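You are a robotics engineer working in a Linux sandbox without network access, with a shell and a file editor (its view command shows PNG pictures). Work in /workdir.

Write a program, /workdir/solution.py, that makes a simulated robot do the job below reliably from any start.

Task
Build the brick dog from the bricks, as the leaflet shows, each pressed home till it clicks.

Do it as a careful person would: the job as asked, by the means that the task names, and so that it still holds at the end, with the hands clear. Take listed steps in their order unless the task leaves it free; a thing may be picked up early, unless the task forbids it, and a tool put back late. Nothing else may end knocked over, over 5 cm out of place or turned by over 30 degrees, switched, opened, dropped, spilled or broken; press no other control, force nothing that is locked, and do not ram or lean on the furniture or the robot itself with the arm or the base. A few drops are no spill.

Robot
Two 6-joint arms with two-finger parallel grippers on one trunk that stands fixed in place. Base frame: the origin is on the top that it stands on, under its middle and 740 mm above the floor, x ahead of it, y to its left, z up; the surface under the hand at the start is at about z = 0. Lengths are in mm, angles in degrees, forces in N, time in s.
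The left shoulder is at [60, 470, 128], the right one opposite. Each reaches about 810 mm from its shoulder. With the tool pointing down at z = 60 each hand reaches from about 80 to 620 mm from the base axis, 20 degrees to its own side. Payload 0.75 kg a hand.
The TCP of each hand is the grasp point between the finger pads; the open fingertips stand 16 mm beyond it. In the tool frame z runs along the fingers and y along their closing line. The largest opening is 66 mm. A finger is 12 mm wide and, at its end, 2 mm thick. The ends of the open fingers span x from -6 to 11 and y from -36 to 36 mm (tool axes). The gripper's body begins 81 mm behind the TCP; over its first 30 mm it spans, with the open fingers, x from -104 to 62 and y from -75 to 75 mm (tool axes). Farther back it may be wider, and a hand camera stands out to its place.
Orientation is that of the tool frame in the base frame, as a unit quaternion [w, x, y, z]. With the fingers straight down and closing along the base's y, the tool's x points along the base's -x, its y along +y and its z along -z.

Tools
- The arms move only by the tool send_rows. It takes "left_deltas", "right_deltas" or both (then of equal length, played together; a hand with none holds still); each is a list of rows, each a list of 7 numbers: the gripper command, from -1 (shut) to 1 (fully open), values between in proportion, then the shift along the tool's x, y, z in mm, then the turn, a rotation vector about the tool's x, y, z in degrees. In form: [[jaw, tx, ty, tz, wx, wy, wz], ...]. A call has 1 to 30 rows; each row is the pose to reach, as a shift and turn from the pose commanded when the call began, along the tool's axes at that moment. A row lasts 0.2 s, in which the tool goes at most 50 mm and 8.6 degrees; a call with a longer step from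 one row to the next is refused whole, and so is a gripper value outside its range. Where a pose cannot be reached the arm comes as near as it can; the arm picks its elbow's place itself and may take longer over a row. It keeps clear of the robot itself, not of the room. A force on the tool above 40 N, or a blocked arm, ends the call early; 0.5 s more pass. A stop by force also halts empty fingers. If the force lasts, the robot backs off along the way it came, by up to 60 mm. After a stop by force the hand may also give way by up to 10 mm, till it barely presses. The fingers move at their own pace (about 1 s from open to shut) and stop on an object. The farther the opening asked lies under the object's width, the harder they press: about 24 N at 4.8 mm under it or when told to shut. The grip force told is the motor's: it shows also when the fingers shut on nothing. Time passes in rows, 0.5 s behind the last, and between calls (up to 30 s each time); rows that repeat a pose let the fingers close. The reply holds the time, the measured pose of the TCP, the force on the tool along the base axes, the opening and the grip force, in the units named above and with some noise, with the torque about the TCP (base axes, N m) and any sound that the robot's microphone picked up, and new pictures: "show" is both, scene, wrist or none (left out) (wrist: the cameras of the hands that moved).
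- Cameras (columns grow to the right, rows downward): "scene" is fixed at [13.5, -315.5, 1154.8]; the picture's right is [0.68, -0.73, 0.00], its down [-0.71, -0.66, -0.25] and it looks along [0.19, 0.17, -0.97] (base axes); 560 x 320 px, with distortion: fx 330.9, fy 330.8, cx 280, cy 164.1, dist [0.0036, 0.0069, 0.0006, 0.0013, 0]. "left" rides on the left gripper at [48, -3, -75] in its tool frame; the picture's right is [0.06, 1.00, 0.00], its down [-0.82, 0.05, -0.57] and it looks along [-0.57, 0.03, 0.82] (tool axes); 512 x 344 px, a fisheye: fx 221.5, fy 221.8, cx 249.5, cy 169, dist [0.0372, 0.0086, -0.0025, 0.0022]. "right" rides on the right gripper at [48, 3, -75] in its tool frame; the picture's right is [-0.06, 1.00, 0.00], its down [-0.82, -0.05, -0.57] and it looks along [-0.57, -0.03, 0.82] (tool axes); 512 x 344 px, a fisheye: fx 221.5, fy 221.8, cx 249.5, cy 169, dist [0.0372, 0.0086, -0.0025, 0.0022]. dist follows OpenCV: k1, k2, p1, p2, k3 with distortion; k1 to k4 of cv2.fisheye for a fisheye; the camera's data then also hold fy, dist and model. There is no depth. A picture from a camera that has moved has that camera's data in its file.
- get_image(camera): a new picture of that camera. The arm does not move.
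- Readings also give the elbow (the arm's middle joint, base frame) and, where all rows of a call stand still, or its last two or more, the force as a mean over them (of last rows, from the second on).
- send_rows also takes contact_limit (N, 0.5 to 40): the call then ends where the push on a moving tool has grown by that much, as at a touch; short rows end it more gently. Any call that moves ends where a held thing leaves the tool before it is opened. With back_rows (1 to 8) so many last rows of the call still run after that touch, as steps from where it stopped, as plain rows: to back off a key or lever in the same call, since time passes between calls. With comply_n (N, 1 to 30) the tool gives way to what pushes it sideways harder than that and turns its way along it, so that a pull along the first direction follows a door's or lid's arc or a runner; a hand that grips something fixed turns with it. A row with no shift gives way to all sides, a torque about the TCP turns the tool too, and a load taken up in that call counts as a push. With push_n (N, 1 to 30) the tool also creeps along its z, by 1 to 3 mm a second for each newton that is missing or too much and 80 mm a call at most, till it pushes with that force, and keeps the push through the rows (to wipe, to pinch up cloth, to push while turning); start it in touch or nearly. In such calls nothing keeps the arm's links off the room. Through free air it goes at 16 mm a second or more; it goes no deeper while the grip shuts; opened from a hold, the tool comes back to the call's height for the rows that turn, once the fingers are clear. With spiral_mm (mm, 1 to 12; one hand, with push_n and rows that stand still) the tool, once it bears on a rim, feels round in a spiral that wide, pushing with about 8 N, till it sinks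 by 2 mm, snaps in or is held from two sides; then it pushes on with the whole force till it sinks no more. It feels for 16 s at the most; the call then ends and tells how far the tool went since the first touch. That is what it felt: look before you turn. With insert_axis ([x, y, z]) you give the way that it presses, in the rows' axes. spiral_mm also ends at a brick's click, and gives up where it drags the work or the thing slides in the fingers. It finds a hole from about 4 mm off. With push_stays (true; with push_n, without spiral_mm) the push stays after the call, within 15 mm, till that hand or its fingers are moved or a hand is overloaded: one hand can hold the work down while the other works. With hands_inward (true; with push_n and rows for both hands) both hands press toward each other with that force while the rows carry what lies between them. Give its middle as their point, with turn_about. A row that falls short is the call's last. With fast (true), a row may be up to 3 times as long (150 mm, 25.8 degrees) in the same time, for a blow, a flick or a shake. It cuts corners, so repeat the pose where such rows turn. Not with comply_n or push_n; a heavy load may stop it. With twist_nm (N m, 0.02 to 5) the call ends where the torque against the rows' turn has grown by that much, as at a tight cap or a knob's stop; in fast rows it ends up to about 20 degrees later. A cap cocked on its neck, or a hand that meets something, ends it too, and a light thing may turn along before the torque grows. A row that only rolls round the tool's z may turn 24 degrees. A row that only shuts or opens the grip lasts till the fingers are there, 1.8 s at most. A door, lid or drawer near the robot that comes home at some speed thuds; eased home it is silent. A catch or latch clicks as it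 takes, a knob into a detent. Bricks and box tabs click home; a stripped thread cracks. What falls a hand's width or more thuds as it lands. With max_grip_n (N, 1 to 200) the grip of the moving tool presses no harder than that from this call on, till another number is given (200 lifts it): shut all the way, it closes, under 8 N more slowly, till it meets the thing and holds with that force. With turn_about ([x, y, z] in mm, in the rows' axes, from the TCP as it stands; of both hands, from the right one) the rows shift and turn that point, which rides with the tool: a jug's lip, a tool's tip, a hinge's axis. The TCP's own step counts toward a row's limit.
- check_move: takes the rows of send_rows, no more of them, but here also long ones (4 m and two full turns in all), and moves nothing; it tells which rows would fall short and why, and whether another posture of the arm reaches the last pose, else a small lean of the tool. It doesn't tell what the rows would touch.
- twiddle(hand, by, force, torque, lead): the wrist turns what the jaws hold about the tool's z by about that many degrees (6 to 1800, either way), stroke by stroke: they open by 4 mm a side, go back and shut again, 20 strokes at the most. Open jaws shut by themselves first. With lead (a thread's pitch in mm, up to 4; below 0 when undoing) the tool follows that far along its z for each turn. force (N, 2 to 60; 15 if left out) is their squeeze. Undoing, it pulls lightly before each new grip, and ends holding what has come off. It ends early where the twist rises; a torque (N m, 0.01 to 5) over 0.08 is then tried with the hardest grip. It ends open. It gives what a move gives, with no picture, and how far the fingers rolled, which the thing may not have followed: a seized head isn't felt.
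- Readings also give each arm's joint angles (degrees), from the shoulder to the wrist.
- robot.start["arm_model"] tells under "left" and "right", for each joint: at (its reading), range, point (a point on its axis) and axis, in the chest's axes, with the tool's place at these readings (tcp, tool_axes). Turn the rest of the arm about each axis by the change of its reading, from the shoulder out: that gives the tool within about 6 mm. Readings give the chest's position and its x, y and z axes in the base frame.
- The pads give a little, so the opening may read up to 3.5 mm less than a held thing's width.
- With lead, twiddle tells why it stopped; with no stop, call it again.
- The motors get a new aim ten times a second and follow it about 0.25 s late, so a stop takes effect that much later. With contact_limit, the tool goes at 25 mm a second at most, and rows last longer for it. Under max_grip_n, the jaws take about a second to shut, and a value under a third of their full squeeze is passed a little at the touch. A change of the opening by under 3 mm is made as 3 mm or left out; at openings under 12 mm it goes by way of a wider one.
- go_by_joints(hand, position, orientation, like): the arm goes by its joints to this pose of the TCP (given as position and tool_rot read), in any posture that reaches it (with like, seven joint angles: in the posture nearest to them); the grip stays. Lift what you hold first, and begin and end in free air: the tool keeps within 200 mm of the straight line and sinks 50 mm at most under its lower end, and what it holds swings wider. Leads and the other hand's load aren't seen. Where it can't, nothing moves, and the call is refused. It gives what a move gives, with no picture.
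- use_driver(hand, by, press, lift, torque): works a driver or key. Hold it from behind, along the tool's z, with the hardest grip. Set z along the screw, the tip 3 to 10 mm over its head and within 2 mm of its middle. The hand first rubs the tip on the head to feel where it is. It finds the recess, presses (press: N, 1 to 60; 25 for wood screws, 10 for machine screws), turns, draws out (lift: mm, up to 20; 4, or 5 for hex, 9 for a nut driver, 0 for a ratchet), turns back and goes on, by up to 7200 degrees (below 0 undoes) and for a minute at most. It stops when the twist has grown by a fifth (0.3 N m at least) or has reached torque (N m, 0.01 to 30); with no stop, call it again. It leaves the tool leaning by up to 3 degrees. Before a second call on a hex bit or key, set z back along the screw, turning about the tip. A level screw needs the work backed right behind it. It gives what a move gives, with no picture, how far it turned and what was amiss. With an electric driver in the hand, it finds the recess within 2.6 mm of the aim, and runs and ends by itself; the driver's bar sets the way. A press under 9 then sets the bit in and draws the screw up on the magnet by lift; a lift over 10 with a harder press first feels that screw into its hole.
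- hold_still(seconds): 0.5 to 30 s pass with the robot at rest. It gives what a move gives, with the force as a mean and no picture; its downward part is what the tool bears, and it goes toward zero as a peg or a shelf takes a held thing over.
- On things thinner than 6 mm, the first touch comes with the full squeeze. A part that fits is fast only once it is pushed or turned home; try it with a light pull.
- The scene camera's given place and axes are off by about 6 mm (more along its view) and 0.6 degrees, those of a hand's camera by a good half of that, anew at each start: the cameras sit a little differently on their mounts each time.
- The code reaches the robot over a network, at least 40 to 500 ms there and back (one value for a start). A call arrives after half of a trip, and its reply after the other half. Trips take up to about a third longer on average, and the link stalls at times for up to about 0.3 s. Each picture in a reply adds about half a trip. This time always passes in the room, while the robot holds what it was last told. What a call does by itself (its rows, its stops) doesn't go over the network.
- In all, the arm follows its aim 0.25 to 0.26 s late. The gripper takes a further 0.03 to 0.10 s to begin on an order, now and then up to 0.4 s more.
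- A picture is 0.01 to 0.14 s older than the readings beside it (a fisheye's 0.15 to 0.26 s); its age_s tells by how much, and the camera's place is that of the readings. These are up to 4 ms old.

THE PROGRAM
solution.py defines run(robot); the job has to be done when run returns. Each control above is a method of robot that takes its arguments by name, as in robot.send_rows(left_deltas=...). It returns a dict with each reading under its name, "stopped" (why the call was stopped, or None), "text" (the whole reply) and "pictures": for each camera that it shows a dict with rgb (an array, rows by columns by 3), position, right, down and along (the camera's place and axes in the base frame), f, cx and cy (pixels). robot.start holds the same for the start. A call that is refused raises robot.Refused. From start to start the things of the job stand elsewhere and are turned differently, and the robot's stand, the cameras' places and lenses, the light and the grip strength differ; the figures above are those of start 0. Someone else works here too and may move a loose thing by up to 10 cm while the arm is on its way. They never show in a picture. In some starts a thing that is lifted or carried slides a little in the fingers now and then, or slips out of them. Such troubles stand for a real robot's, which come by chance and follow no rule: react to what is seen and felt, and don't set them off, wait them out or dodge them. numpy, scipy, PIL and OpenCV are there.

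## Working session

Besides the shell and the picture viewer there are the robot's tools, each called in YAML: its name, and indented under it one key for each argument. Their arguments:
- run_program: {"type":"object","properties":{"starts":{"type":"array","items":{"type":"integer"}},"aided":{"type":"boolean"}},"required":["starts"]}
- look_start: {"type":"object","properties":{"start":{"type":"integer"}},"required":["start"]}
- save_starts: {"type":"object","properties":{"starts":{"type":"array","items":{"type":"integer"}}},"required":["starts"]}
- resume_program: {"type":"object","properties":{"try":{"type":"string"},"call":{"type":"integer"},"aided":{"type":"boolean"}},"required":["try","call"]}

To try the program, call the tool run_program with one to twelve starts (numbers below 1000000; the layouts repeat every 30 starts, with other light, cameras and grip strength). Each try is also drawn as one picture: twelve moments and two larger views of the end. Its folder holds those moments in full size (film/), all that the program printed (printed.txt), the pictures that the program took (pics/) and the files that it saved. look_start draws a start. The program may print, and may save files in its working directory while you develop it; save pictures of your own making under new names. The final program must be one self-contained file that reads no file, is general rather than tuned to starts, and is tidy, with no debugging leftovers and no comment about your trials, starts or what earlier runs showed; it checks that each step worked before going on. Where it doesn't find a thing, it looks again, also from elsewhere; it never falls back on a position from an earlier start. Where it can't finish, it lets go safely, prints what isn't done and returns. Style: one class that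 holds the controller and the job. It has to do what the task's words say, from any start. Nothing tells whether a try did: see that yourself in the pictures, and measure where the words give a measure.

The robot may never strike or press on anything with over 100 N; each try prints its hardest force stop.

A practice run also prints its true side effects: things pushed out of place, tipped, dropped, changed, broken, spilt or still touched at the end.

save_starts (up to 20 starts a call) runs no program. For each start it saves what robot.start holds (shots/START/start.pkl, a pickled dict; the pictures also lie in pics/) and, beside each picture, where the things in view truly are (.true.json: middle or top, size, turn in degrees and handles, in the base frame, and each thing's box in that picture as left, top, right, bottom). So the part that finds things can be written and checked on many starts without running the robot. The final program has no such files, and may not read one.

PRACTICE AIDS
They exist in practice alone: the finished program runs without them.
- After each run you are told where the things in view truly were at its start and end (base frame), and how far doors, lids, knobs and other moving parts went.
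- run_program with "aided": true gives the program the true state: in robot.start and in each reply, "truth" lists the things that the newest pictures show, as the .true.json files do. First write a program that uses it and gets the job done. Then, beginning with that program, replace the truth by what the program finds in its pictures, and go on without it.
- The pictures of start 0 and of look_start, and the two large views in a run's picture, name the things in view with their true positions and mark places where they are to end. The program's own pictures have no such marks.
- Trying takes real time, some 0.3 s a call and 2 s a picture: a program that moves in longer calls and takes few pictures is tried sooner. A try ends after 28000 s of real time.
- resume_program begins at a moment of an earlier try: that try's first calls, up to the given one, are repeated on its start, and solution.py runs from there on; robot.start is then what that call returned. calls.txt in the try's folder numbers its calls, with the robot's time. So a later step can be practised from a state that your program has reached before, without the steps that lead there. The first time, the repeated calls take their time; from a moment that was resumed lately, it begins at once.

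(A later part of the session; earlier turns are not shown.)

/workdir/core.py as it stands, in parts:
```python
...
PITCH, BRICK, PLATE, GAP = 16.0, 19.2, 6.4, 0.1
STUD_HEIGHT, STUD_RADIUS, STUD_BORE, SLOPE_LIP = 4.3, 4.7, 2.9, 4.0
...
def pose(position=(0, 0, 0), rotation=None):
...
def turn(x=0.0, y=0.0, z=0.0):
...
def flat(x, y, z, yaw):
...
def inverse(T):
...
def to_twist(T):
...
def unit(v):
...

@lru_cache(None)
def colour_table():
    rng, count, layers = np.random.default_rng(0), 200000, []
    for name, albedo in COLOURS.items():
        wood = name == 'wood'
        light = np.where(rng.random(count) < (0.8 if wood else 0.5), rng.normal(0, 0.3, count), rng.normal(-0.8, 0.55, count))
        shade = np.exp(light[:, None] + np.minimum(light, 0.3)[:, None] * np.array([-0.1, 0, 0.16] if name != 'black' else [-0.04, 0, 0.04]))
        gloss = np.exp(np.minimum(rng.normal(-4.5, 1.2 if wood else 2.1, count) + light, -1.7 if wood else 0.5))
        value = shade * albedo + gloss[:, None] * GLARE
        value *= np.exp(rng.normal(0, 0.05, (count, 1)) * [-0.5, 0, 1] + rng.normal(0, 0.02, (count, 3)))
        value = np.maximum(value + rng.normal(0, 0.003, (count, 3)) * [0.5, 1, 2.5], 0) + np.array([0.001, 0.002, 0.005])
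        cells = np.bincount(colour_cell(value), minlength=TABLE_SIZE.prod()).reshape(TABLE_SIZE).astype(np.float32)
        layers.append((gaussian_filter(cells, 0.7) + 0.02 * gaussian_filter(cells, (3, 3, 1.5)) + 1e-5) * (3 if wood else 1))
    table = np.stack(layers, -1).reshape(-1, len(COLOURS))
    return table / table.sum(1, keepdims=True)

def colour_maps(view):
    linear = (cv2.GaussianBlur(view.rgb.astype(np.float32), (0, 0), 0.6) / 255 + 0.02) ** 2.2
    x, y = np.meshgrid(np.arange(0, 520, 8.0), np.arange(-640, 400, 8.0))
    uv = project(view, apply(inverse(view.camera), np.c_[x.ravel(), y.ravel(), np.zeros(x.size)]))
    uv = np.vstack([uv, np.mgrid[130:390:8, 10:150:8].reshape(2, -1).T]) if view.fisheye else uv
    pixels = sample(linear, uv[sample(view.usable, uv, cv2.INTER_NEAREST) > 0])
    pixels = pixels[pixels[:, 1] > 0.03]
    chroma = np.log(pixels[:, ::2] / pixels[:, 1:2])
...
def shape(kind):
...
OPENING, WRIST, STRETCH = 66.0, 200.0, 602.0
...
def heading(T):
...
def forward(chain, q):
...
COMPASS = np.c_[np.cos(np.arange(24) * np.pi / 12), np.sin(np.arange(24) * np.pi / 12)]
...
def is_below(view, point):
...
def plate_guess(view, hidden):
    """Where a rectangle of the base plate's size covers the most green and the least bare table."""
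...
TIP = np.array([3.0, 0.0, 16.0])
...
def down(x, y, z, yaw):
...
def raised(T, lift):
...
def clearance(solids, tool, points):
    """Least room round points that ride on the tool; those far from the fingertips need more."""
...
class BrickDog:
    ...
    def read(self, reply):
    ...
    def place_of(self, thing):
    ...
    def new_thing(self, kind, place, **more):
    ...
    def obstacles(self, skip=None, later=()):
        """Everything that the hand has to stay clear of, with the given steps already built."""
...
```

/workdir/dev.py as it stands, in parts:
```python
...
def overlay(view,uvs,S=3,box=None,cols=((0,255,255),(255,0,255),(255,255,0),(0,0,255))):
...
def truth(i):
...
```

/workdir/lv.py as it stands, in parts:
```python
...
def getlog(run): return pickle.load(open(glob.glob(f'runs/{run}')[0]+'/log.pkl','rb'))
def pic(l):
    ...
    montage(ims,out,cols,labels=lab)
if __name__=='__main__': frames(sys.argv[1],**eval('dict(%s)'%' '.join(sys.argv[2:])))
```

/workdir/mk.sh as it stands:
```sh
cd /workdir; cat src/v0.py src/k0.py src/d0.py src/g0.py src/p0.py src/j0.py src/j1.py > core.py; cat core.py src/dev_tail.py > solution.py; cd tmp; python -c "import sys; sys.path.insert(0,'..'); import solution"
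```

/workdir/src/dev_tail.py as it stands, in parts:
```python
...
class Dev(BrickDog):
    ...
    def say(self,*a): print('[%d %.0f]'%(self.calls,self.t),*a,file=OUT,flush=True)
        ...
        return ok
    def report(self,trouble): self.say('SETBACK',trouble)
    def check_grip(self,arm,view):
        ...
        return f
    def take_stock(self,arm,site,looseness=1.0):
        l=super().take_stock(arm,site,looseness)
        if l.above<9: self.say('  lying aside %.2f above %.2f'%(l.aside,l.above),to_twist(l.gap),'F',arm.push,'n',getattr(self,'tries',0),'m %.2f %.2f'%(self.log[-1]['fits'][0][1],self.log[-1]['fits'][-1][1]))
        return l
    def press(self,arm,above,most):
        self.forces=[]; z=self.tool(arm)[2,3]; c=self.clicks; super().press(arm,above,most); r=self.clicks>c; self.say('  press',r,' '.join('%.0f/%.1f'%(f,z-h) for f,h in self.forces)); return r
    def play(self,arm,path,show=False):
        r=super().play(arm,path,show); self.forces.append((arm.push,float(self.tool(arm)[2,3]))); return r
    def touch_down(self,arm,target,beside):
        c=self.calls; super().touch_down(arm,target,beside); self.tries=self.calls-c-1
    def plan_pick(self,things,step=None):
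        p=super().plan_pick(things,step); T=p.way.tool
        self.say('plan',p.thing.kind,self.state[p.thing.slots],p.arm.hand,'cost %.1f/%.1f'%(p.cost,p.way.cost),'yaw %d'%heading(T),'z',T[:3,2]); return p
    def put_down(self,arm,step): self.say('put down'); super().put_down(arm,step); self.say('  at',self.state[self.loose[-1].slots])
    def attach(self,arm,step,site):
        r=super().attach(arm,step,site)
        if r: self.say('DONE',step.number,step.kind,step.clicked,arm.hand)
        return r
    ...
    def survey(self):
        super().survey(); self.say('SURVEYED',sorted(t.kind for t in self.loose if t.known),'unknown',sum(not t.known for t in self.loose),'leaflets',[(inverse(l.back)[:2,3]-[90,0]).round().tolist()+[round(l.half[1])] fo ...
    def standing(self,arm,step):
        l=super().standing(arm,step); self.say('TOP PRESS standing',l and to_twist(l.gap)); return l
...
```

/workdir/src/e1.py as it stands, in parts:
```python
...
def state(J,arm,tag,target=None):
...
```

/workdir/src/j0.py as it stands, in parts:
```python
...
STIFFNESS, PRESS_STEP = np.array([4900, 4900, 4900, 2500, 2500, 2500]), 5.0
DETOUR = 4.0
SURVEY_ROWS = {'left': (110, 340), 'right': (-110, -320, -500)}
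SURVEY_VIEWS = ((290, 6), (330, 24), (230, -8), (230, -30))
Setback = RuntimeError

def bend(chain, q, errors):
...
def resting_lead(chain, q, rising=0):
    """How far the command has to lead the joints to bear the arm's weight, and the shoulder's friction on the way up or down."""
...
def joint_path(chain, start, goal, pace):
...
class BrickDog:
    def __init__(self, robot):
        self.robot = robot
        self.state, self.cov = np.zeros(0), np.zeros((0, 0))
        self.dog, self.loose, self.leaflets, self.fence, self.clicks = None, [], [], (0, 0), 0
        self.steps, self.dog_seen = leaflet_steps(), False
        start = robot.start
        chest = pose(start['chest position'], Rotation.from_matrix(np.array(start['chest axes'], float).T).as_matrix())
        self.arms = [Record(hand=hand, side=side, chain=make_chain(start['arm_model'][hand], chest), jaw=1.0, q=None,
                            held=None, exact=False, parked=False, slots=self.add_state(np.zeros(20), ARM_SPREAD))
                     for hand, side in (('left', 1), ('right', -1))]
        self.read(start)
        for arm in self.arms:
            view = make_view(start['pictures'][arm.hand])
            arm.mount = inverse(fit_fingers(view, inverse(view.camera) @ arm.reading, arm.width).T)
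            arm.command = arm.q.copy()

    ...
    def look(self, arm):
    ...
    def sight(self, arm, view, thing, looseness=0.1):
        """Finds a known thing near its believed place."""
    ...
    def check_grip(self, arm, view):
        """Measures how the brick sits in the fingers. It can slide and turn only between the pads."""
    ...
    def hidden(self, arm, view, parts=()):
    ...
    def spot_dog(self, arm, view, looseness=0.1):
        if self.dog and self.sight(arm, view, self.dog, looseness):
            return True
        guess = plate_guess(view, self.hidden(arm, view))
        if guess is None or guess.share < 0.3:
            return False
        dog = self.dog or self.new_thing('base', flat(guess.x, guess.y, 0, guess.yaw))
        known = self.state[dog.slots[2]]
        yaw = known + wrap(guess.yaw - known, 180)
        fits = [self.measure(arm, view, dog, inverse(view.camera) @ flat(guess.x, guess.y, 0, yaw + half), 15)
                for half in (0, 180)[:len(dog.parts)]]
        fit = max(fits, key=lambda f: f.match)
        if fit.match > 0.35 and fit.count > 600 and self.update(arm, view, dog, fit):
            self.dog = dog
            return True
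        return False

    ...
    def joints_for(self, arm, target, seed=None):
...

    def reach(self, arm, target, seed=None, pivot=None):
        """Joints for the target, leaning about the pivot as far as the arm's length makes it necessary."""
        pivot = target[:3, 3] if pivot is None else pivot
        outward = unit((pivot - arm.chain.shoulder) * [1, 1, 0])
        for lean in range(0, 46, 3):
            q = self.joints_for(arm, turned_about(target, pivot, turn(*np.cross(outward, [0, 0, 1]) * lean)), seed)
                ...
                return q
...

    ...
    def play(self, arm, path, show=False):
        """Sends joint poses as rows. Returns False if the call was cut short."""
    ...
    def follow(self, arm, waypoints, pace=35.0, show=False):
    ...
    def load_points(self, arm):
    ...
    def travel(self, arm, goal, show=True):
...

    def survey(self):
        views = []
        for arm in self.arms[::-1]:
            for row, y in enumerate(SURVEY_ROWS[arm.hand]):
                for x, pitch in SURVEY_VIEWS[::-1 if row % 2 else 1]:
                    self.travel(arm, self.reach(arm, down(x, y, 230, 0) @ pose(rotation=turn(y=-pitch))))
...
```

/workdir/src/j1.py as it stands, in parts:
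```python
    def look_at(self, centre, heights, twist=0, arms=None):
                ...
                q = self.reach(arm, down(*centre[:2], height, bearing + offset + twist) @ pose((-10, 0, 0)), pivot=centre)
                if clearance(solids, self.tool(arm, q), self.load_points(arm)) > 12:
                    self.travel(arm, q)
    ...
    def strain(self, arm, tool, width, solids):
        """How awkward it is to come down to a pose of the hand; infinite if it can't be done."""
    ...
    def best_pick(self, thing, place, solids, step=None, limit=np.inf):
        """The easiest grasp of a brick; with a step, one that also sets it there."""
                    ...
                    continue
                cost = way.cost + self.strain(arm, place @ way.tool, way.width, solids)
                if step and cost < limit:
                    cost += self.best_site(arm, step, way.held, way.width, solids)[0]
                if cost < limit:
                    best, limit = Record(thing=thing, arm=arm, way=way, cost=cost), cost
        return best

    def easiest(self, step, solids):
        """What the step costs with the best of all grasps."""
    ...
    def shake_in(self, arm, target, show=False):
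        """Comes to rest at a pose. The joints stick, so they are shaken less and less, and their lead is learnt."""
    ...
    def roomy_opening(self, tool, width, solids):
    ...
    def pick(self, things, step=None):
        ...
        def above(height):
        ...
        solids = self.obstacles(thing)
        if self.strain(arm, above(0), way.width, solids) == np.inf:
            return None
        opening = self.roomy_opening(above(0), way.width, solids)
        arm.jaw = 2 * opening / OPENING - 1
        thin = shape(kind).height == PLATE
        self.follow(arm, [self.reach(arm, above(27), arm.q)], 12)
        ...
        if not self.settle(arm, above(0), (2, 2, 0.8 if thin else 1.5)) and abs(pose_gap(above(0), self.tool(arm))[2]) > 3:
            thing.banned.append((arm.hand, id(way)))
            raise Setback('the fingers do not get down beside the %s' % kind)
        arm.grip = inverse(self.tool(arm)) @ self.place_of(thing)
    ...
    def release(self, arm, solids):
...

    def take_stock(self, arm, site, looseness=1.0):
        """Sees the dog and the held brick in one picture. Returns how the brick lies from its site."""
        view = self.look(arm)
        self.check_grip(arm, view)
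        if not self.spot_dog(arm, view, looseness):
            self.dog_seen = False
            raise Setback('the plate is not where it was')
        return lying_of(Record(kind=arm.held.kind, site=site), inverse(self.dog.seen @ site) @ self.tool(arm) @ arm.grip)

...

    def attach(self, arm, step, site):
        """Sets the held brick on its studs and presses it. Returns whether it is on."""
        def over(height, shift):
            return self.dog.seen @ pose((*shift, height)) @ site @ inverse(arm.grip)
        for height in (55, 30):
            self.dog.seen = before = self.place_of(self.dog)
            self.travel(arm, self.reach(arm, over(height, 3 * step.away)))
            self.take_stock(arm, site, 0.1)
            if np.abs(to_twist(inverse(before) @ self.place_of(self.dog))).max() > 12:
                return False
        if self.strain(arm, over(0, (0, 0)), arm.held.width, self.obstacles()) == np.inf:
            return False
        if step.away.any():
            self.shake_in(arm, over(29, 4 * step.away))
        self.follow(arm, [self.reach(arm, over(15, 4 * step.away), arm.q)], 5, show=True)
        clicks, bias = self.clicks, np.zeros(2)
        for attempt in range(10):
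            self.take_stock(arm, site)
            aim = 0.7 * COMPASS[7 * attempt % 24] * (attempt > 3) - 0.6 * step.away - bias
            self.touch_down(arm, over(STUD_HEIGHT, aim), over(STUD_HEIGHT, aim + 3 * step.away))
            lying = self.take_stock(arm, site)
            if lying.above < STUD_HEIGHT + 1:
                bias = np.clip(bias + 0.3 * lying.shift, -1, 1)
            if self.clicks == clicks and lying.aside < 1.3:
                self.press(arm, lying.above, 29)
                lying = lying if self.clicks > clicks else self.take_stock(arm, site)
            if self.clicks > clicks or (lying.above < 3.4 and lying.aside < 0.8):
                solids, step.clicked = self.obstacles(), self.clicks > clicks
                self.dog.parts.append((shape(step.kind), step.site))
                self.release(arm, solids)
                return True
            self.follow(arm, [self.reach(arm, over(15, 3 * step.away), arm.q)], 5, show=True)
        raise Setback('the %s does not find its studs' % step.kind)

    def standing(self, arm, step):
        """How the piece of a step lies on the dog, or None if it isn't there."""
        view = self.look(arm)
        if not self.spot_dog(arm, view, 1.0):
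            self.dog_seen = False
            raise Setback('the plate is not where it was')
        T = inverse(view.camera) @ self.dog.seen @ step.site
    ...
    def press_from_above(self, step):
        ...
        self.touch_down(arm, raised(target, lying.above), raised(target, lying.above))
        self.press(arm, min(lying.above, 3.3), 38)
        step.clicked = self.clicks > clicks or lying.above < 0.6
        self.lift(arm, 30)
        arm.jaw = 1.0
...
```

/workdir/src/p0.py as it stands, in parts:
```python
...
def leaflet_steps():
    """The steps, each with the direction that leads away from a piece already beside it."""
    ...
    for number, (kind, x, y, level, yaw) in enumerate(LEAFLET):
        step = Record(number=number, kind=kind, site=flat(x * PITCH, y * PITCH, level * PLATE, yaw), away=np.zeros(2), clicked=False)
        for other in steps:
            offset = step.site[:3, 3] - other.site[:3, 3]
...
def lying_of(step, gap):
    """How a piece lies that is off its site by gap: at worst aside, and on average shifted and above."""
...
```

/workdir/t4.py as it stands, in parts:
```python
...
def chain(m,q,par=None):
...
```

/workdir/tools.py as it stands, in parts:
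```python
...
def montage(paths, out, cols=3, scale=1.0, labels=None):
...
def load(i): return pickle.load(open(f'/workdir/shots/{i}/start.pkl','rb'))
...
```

```bash
cd /workdir; cat t13.py | head -40; cat t12.py | head -30
```

```text
from dev import *
exec(open('src/v0.py').read())
ims=[];lab=[]
for i in range(30):
    s=load(i); v=make_view(s['pictures']['scene'])
    X,Y=np.meshgrid(np.arange(780,-80,-4.),np.arange(720,-880,-4.),indexing='ij')
    uv=project(v,apply(inverse(v.camera),np.stack([X,Y,0*X],-1)))
    im=sample(v.rgb,uv)[...,::-1].copy(); im=(255*(im/255.)**.75).astype(np.uint8)
    T=np.array([t[1] for t in truth(i)])
    for x,y in ((T[:,0].max()+80,None),(None,T[:,1].min()-80)):
        if x: cv2.line(im,(0,int((780-x)/4)),(400,int((780-x)/4)),(255,255,0),1)
        else: cv2.line(im,(int((720-y)/4),0),(int((720-y)/4),300),(255,255,0),1)
    ims.append(im); lab.append('%d %d %d %d'%(i,T[:,0].max(),T[:,1].min(),T[:,1].max()))
montage(ims,'tmp/a.png',5,labels=lab)
from dev import *
import sys
exec(open('src/v0.py').read()+open('src/k0.py').read()+open('src/d0.py').read())
from multiprocessing import Pool
def one(a):
    i,h=a; s=load(i); v=make_view(s['pictures'][h]); tool=quaternion_pose(s[h+'_position'],s[h+'_tool_rot'])
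    M=inverse(fit_fingers(v,inverse(v.camera)@tool,66).T); v.camera=tool@M
    hid=shadow_mask(v,[apply(tool,c) for c in finger_hulls(66)]); out=[]; t0=time.time(); uv=[]
    im=overlay(v,[],2); im[cv2.resize(hid,None,fx=2,fy=2)>0]//=2
    for b in blobs(v,hid):
        p=on_level(v,b.centre,10)[0]
        if b.cut>0.05 or np.linalg.norm(p[:2]-v.camera[:2,3])>v.camera[2,3]: continue
        G=identify(v,b,finger_covers(tool,66),(5,5,10,3,3,5))
        if not G: continue
        g=G[0]; other=[x for x in G if x.kind!=g.kind]
        T=[t for t in truth(i) if KINDS[t[0]][0] in b.colours and np.hypot(*(np.array(t[1][:2])-p[:2]))<45]
        T.sort(key=lambda t:np.hypot(*(np.array(t[1][:2])-p[:2])))
        out.append((i,h,g.kind,T[0][0] if T else None,round(g.misfit,2),round(g.fit.match,2),round(g.score-other[0].score,2) if other else 9,round(g.size,2),p[:2].round(),round(heading(v.camera@g.fit.T)-T[0][2]) if T else 0))
        for u in g.fit.uv: im[int(u[1]*2+.5),int(u[0]*2+.5)]=(255,255,0)
        cv2.putText(im,'%s %.2f'%(g.kind.split()[-1],g.fit.match),tuple(int(x) for x in b.centre*2+[12,-15]),0,.45,(0,255,255))
    cv2.imwrite(f'tmp/det_{i}_{h}.png',im[:420])
    return out,time.time()-t0
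R=Pool(2).map(one,[(i,h) for i in range(30) for h in('left','right')])
O=[o for r in R for o in r[0]]; print('time',np.mean([r[1] for r in R]),len(O))
for k in KINDS:
    ok=[o for o in O if o[2]==o[3]==k]
    if ok: print(k,len(ok),'misfit',np.percentile([o[4] for o in ok],[50,90,100]),'match',np.percentile([o[5] for o in ok],[0,10,50]),'margin',np.percentile([o[6] for o in ok],[0,10,50]))
for o in O:
    if o[2]!=o[3] and (o[3] or (o[5]>.3 and o[2] not in('orange 2x2','black slope'))): print(*o)
print([o[-1] for o in O if o[2]==o[3]=='orange slope'])
```

```bash
cd /workdir; python - <<'E'
s=open('src/g0.py').read()
a=s.index('@lru_cache(None)\ndef grasps')
s=s[:a]+'''@lru_cache(None)
def grasps(kind):
    """Ways to hold an upright brick, the most upright first. Only from the level ones can it be set on studs."""
    s, ways = shape(kind), []
    skews = (0,) if s.form == 'round' else (0, 24, -24)
    for yaw, skew in product(range(0, 360, 15 if s.form == 'round' else 90), skews):
        across = 1 if yaw % 180 == 0 or s.form == 'round' else 0
        width = 2 * s.half[across]
        span = width + (7 + 0.1 * width) * bool(skew)
        if span > 50 or (s.form == 'slope' and across == 0):
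            continue
        for pitch, roll in product((0, 8, -8, 16, -16, 24, -24, 32, -32), (0, 5, -5, 10, -10)):
            dip = 5.6 * abs(np.sin(np.radians(pitch))) + width / 2 * abs(np.sin(np.radians(roll)))
            height = 7.5 + 0.5 * dip if s.height == BRICK else 2.0 + 0.7 * dip
            if height > s.height - 2.2:
                continue
            centre = pose((-5.5 if s.form == 'slope' else 0, 0, height + 3))
            tool, held = (centre @ down(0, 0, 0, yaw + k * skew) @ pose(rotation=turn(y=pitch) @ turn(x=k * roll)) @ pose([0, 0, 3] - TIP)
                          for k in (1, 0))
            cost = (pitch / 12) ** 2 + abs(roll) * 0.8 + (width > 40) + 0.5 * (yaw % 90 != 0) + (width < 20) + 7 * bool(skew)
            ways.append(Record(tool=tool, held=held, width=width, span=span, cost=cost, level=roll == skew == 0))
    return sorted(ways, key=lambda way: way.cost)
'''
open('src/g0.py','w').write(s)
s=open('src/j1.py').read()
s=s.replace("cost = way.cost + self.strain(arm, place @ way.tool, way.width, solids)","cost = way.cost + self.strain(arm, place @ way.tool, way.span, solids)")
open('src/j1.py','w').write(s)
E
sh mk.sh; cat > t17.py <<'E'
from dev import *
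from core import *
import sys
from multiprocessing import Pool
def setup(i):
    J=BrickDog(Record(start=load(i)))
    for k,c,y in truth(i):
        if k=='base': J.dog=J.new_thing('base',flat(c[0],c[1],0,y))
        else: J.loose.append(J.new_thing(k,flat(c[0],c[1],0,y),known=True,detail=1,banned=[]))
    return J
def one(i):
    J=setup(i); out='%d dog %s\n'%(i,J.state[J.dog.slots]); t=time.time()
    for _ in range(2):
        J.state[J.dog.slots[2]]+=180
        c=[J.easiest(s,J.obstacles(later=J.steps[:s.number])) for s in J.steps]
        if max(c)>3: out+='   '+' '.join('%.0f'%x for x in c)+'\n'
    P=[(t.kind,J.best_pick(t,J.place_of(t),J.obstacles(t))) for t in J.loose]
    out+='   '+', '.join('%s %s'%(k,p and '%.0f/%.0f'%(p.cost,p.way.cost)) for k,p in P if p is None or p.cost>4)
    return out.replace('\n','|')
if __name__=='__main__':
    for o in Pool(2).map(one,range(30)): print(o)
E
time python t17.py
```

```text
0 dog [ 302. -206.   89.]|   
1 dog [322.  -6. -93.]|   
2 dog [243. 126.  97.]|   blue plate 4/2
3 dog [  68. -169. -170.]|   
4 dog [ 186. -194.   41.]|   
5 dog [271. -93.  22.]|   
6 dog [ 311. -112.  -88.]|   orange 2x4 4/4
7 dog [271. -68.  26.]|   white 2x8 4/4
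8 dog [ 74. 140. 165.]|   
9 dog [ 145. -168. -116.]|   
10 dog [ 321. -122.  -91.]|   white 2x4 9/7
11 dog [ 224. -113.  -19.]|   
12 dog [ 153. -120.  -11.]|   
13 dog [ 392. -146.  -71.]|   
14 dog [153.  16.  92.]|   
15 dog [238. -52. 131.]|   
16 dog [ 243. -102.  134.]|   
17 dog [ 296. -186.  -94.]|   
18 dog [410.  34. 138.]|   0 2 3 0 1 0 1 0 0 1 0 2 0 4 6 2 2 8|   2 0 0 2 0 1 0 1 3 0 4 0 4 1 0 1 1 2|   
19 dog [ 159. -145.  -10.]|   
20 dog [ 335. -229.  -87.]|   
21 dog [149. -83.  99.]|   
22 dog [ 406.   15. -177.]|   0 1 3 0 1 1 2 1 0 3 0 3 0 3 inf 2 3 1|   3 0 0 3 0 1 1 2 4 1 5 1 6 1 1 2 0 2|   
23 dog [ 320. -101.  -89.]|   
24 dog [ 221.  -82. -172.]|   
25 dog [259.   8. -92.]|   
26 dog [394. -81.  61.]|   
27 dog [ 338. -159.  -90.]|   
28 dog [ 334. -134.   90.]|   
29 dog [ 301. -123.  -88.]|   
real	0m37.474s
user	1m11.050s
sys	0m0.509s
```

```bash
cd /workdir; cat > t18.py <<'E'
from lv import *
ims=[];lab=[]
for run,calls in (('022_start0',(154,155,248)),('022_start2',(51,52,53))):
    for l in getlog(run)['log']:
        if l['call'] in calls:
            f=[f for f in l['fits'] if f[0]=='base']; print(run,l['call'],l['who'],[(round(x[1],2),x[2]) for x in f],l['tool'][:3,3])
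            ims.append(overlay(Record(rgb=pic(l)['rgb']),[x[-1][::2] for x in f],1)); lab.append(l['call'])
montage(ims,'tmp/a.png',3,labels=lab)
import collections
for run in ('022_start0',):
    F=[(round(f[1],2),f[2]) for l in getlog(run)['log'] for f in l['fits'] if f[0]=='base']
    F=np.array(F); 
    for lo,hi in ((0,300),(300,600),(600,1200),(1200,9999)):
        k=(F[:,1]>=lo)&(F[:,1]<hi); print(lo,np.histogram(F[k,0],np.arange(0,.85,.05))[0])
E
python t18.py
```

```text
022_start0 154 ['advance', 'pick', 'scan'] [(0.44, 1982)] [ 304.62 -639.05  101.09]
022_start0 155 ['advance', 'pick', 'scan'] [(0.43, 1854)] [ 305.96 -641.03   75.41]
022_start0 248 ['advance', 'pick', 'scan'] [(0.64, 2446)] [ 160.04 -350.14  104.89]
022_start2 51 ['advance', 'pick', 'scan'] [(0.51, 1430)] [ 303.94 -319.14  105.56]
022_start2 52 ['advance', 'pick', 'scan'] [(0.51, 592)] [ 305.08 -318.99   77.25]
0 [52  0  0  0  0  0  0  0  0  1  0  1  1  1  2  0]
300 [0 0 0 0 0 0 0 0 0 0 0 1 3 2 1 0]
600 [ 0  0  0  0  0  0  0  0  0  0  4  9  5 25  1  1]
1200 [ 0  0  0  0  0  0  0  1  4  4  1 13 18  7  1  0]
```

View /workdir/tmp/a.png

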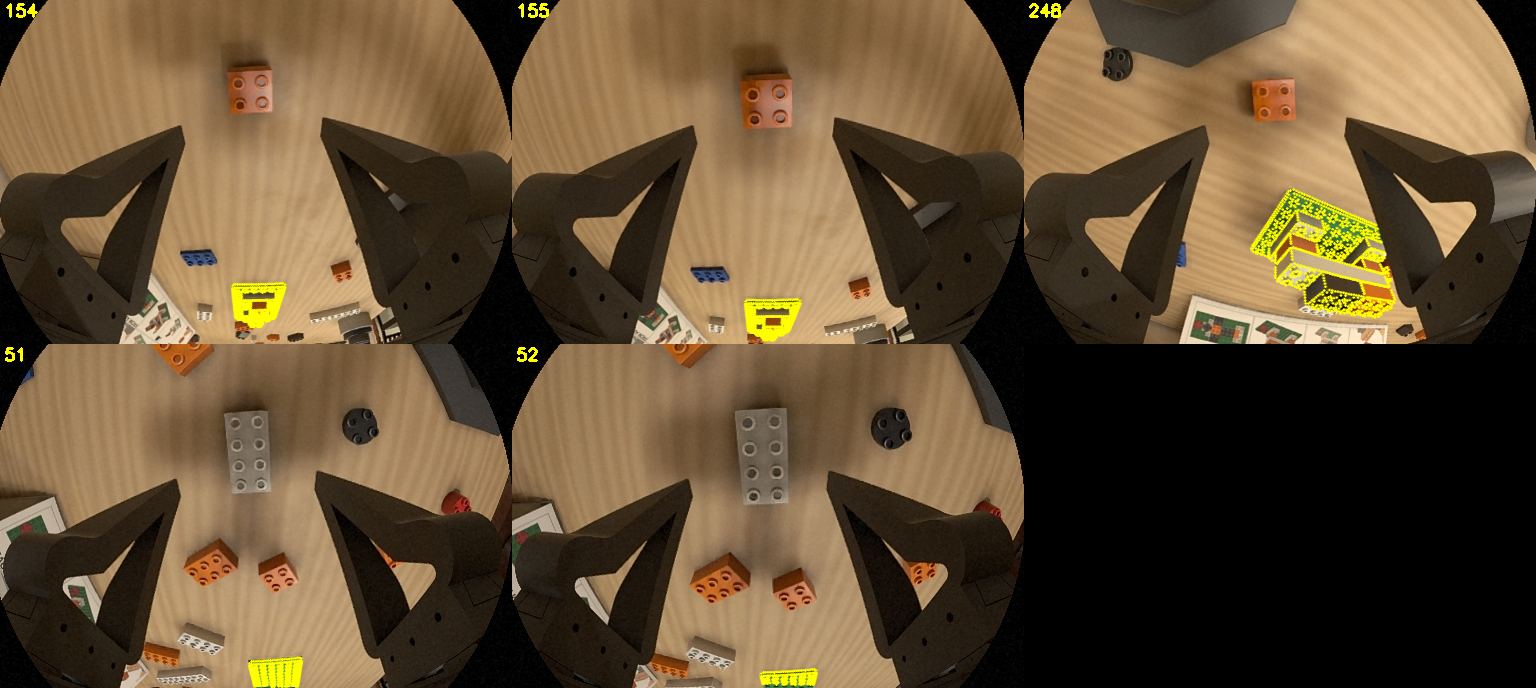

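```bash
cd /workdir; python - <<'E'
s=open('src/j0.py').read()
s=s.replace('''        if self.dog and self.sight(arm, view, self.dog, looseness):
            return True
        guess = plate_guess(view, self.hidden(arm, view))
        if guess is None or guess.share < 0.3:
            return False
''','''        if self.dog and is_below(view, self.place_of(self.dog)[:3, 3]) and self.sight(arm, view, self.dog, looseness):
            return True
        guess = plate_guess(view, self.hidden(arm, view))
        if guess is None or guess.share < 0.3 or not is_below(view, np.array([guess.x, guess.y])):
            return False
''')
s=s.replace("Setback = RuntimeError\n",'''
class Setback(Exception):
    """Something that another attempt may put right."""
''')
s=s.replace("        self.steps, self.dog_seen = leaflet_steps(), False\n","        self.steps, self.dog_seen, self.surveys = leaflet_steps(), False, 0\n")
s=s.replace('''    def survey(self):
        views = []
''','''    def survey(self):
        views, self.surveys = [], self.surveys + 1
        if self.surveys > MOST_SURVEYS:
            raise RuntimeError('a piece is nowhere to be seen')
''')
s=s.replace("DETOUR = 4.0\n","DETOUR, MOST_SURVEYS = 4.0, 3\n")
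s=s.replace('''    def reach(self, arm, target, seed=None, pivot=None):''','''    def allowed(self, arm, target):
        """Near the robot's own body, asks whether the arm may go to a pose, with a little to spare."""
        inward = [(centre - target[:3, 3]) * [1, 1, 0] for centre in (arm.chain.shoulder, np.zeros(3))]
        nearest = min(inward, key=np.linalg.norm)
        if np.linalg.norm(nearest) > 215:
            return True
        q = self.joints_for(arm, pose(4 * unit(nearest)) @ target)
        if q is None:
            return False
        row = to_twist(inverse(forward(arm.chain, arm.command)[0]) @ forward(arm.chain, q)[0])
        return 'no clear posture' not in self.robot.check_move(**{arm.hand + '_deltas': [[arm.jaw, *row.tolist()]]})['text']

    def reach(self, arm, target, seed=None, pivot=None):''')
open('src/j0.py','w').write(s)

s=open('src/j1.py').read()
s=s.replace('''                if clearance(solids, self.tool(arm, q), self.load_points(arm)) > 12:''','''                if clearance(solids, self.tool(arm, q), self.load_points(arm)) > 12 and self.allowed(arm, self.tool(arm, q)):''')
s=s.replace('''                if cost < limit:
                    best, limit = Record(thing=thing, arm=arm, way=way, cost=cost), cost
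        return best
''','''                if cost < limit and self.allowed(arm, place @ way.tool):
                    best, limit = Record(thing=thing, arm=arm, way=way, cost=cost), cost
        return best
''')
s=s.replace('''        if self.strain(arm, above(0), way.width, solids) == np.inf:
            return None
        opening = self.roomy_opening(above(0), way.width, solids)
        arm.jaw = 2 * opening / OPENING - 1
''','''        if self.strain(arm, above(0), way.span, solids) == np.inf:
            return None
        thing.banned.append((arm.hand, id(way)))
        opening = self.roomy_opening(above(0), way.span, solids)
        arm.jaw = 2 * opening / OPENING - 1
''')
s=s.replace('''            thing.banned.append((arm.hand, id(way)))
            raise Setback('the fingers do not''','''            raise Setback('the fingers do not''')
a=s.index("    def take_stock(");b=s.index("    def press(")
s=s[:a]+'''    def take_stock(self, arm, site, looseness=1.0):
        """Sees the dog and the held brick in one picture. Returns how the brick lies from its site."""
        view = self.look(arm)
        self.check_grip(arm, view)
        self.dog_seen = self.spot_dog(arm, view, looseness)
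        return lying_of(Record(kind=arm.held.kind, site=site), inverse(self.dog.seen @ site) @ self.tool(arm) @ arm.grip)

'''+s[b:]
a=s.index("    def press(");b=s.index("    def touch_down(")
s=s[:a]+'''    def press(self, arm, above, first, most):
        """Pushes straight down on a brick that stands so far above its seat, harder step by step, then eases off.
        Ends at the click, where the fingers slide, or at a force: the first until the studs are in, then the most."""
        start, clicks = self.tool(arm), self.clicks
        for _ in range(20):
            depth = start[2, 3] - self.tool(arm)[2, 3]
            goal = self.joints_for(arm, raised(start, -depth), arm.q)
            if self.clicks > clicks or goal is None or depth > above + 2 or arm.push > (most if above - depth < 3.4 else first):
                break
            torque = -forward(arm.chain, arm.q)[1][2] * 180 / np.pi * PRESS_STEP
            if not self.play(arm, [arm.command + torque / STIFFNESS + 0.5 * (goal - arm.q)]):
                break
        self.play(arm, joint_path(arm.chain, arm.command, arm.q + resting_lead(arm.chain, arm.q), 8) or [arm.command])

'''+s[b:]
a=s.index("    def attach(");b=s.index("    def standing(")
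s=s[:a]+'''    def attach(self, arm, step, site):
        """Sets the held brick on its studs and presses it. Returns whether it is on."""
        def over(height, shift):
            return self.dog.seen @ pose((*shift, height)) @ site @ inverse(arm.grip)
        for height in (55, 30, 15):
            self.dog.seen = before = self.place_of(self.dog) if height > 15 else self.dog.seen
            if height > 15:
                self.travel(arm, self.reach(arm, over(height, 3 * step.away)))
            else:
                if self.strain(arm, over(0, (0, 0)), arm.held.width, self.obstacles()) == np.inf:
                    return False
                if step.away.any():
                    self.shake_in(arm, over(29, 4 * step.away))
                self.follow(arm, [self.reach(arm, over(height, 4 * step.away), arm.q)], 5, show=True)
            self.take_stock(arm, site, 0.1 if height > 15 else 1.0)
            if not self.dog_seen:
                raise Setback('the plate is not where it was')
            if np.abs(to_twist(inverse(before) @ self.dog.seen)).max() > 12:
                return False
        clicks, bias = self.clicks, np.zeros(2)
        for attempt in range(10):
            aim = 0.7 * COMPASS[7 * attempt % 24] * (attempt > 3) - 0.6 * step.away - bias
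            self.touch_down(arm, over(STUD_HEIGHT, aim), over(STUD_HEIGHT, aim + 3 * step.away))
            lying = self.take_stock(arm, site)
            if lying.above < STUD_HEIGHT + 1:
                bias = np.clip(bias + 0.3 * lying.shift, -1, 1)
            for aside, force in ((1.3, 16), (0.5, 29)):
                if self.clicks == clicks and lying.aside < aside and lying.above > 1:
                    self.press(arm, lying.above, 29 if lying.aside < 0.5 else force, 29)
                    lying = lying if self.clicks > clicks else self.take_stock(arm, site)
            caught = self.clicks > clicks or (lying.above < 3.3 and lying.aside < 1) or (lying.above < 4.2 and lying.aside < 0.5)
            if not caught:
                landed = arm.q
                self.follow(arm, [self.reach(arm, over(15, 3 * step.away), arm.q)], 5, show=True)
                self.take_stock(arm, site)
                caught = not self.dog_seen
                if caught:
                    self.follow(arm, [landed], 3)
            if caught:
                solids, step.clicked = self.obstacles(), self.clicks > clicks
                self.dog.parts.append((shape(step.kind), step.site))
                self.release(arm, solids)
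                return True
        raise Setback('the %s does not find its studs' % step.kind)

'''+s[b:]
s=s.replace('''        step.clicked = self.clicks > clicks or lying.above < 0.6
''','''        step.pushes += 1
        step.clicked = self.clicks > clicks or (lying.above < 0.6 and step.pushes > 1)
''').replace("self.press(arm, min(lying.above, 3.3), 38)","self.press(arm, lying.above, 38, 38)")
open('src/j1.py','w').write(s)
s=open('src/p0.py').read()
s=s.replace("away=np.zeros(2), clicked=False)","away=np.zeros(2),\n                      clicked=False, pushes=0)")
open('src/p0.py','w').write(s)
s=open('src/dev_tail.py').read()
s=s.replace("def press(self,arm,above,most):","def press(self,arm,above,first,most):").replace("super().press(arm,above,most)","super().press(arm,above,first,most)")
s=s.replace("        if l.above<9: self.say","        if not self.dog_seen: self.say('  UNSEEN dog',[(f[0],round(f[1],2),f[2]) for f in self.log[-1]['fits']])\n        if l.above<9: self.say")
s=s.replace("    def report(self,trouble)","    def allowed(self,arm,target):\n        r=super().allowed(arm,target); self.refused=getattr(self,'refused',0)+(not r); return r\n    def report(self,trouble)")
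s=s.replace("'yaw %d'%heading(T),'z',T[:3,2])","'yaw %d'%heading(T),'z',T[:3,2],'refused',getattr(self,'refused',0))")
s=s.replace(",'leaflets',[(inverse(l.back)[:2,3]-[90,0]).round().tolist()+[round(l.half[1])] for l in self.leaflets])",")")
open('src/dev_tail.py','w').write(s)
E
sh mk.sh; grep -n "thing.banned" core.py
```

```text
1134:                if way.cost >= limit or (step and not way.level) or (arm.hand, id(way)) in thing.banned:
1250:        thing.banned.append((arm.hand, id(way)))
1291:        thing.banned = []
```

```bash
cd /workdir; python - <<'E'
s=open('src/j1.py').read()
a=s.index("            for aside, force in ((1.3, 16)");b=s.index("            caught = self.clicks")
s=s[:a]+'''            for aside in (1.3, 0.5):
                if self.clicks > clicks or lying.aside > aside:
                    break
                force = self.press(arm, lying.above, 29 if lying.aside < 0.5 else 16, 29)
                lying = lying if self.clicks > clicks else self.take_stock(arm, site)
                if force > 26 or lying.above < 1:
                    break
'''+s[b:]
s=s.replace('''        start, clicks = self.tool(arm), self.clicks
        for _ in range(20):
''','''        start, clicks, force = self.tool(arm), self.clicks, 0
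        for _ in range(20):
            force = max(force, arm.push)
''')
s=s.replace('''resting_lead(arm.chain, arm.q), 8) or [arm.command])
''','''resting_lead(arm.chain, arm.q), 8) or [arm.command])
        return force
''')
open('src/j1.py','w').write(s)
s=open('src/dev_tail.py').read()
s=s.replace("super().press(arm,above,first,most); r=self.clicks>c; self.say('  press',r,","r=super().press(arm,above,first,most); self.say('  press',self.clicks>c,")
open('src/dev_tail.py','w').write(s)
E
sh mk.sh
```

```text
(no output)
```

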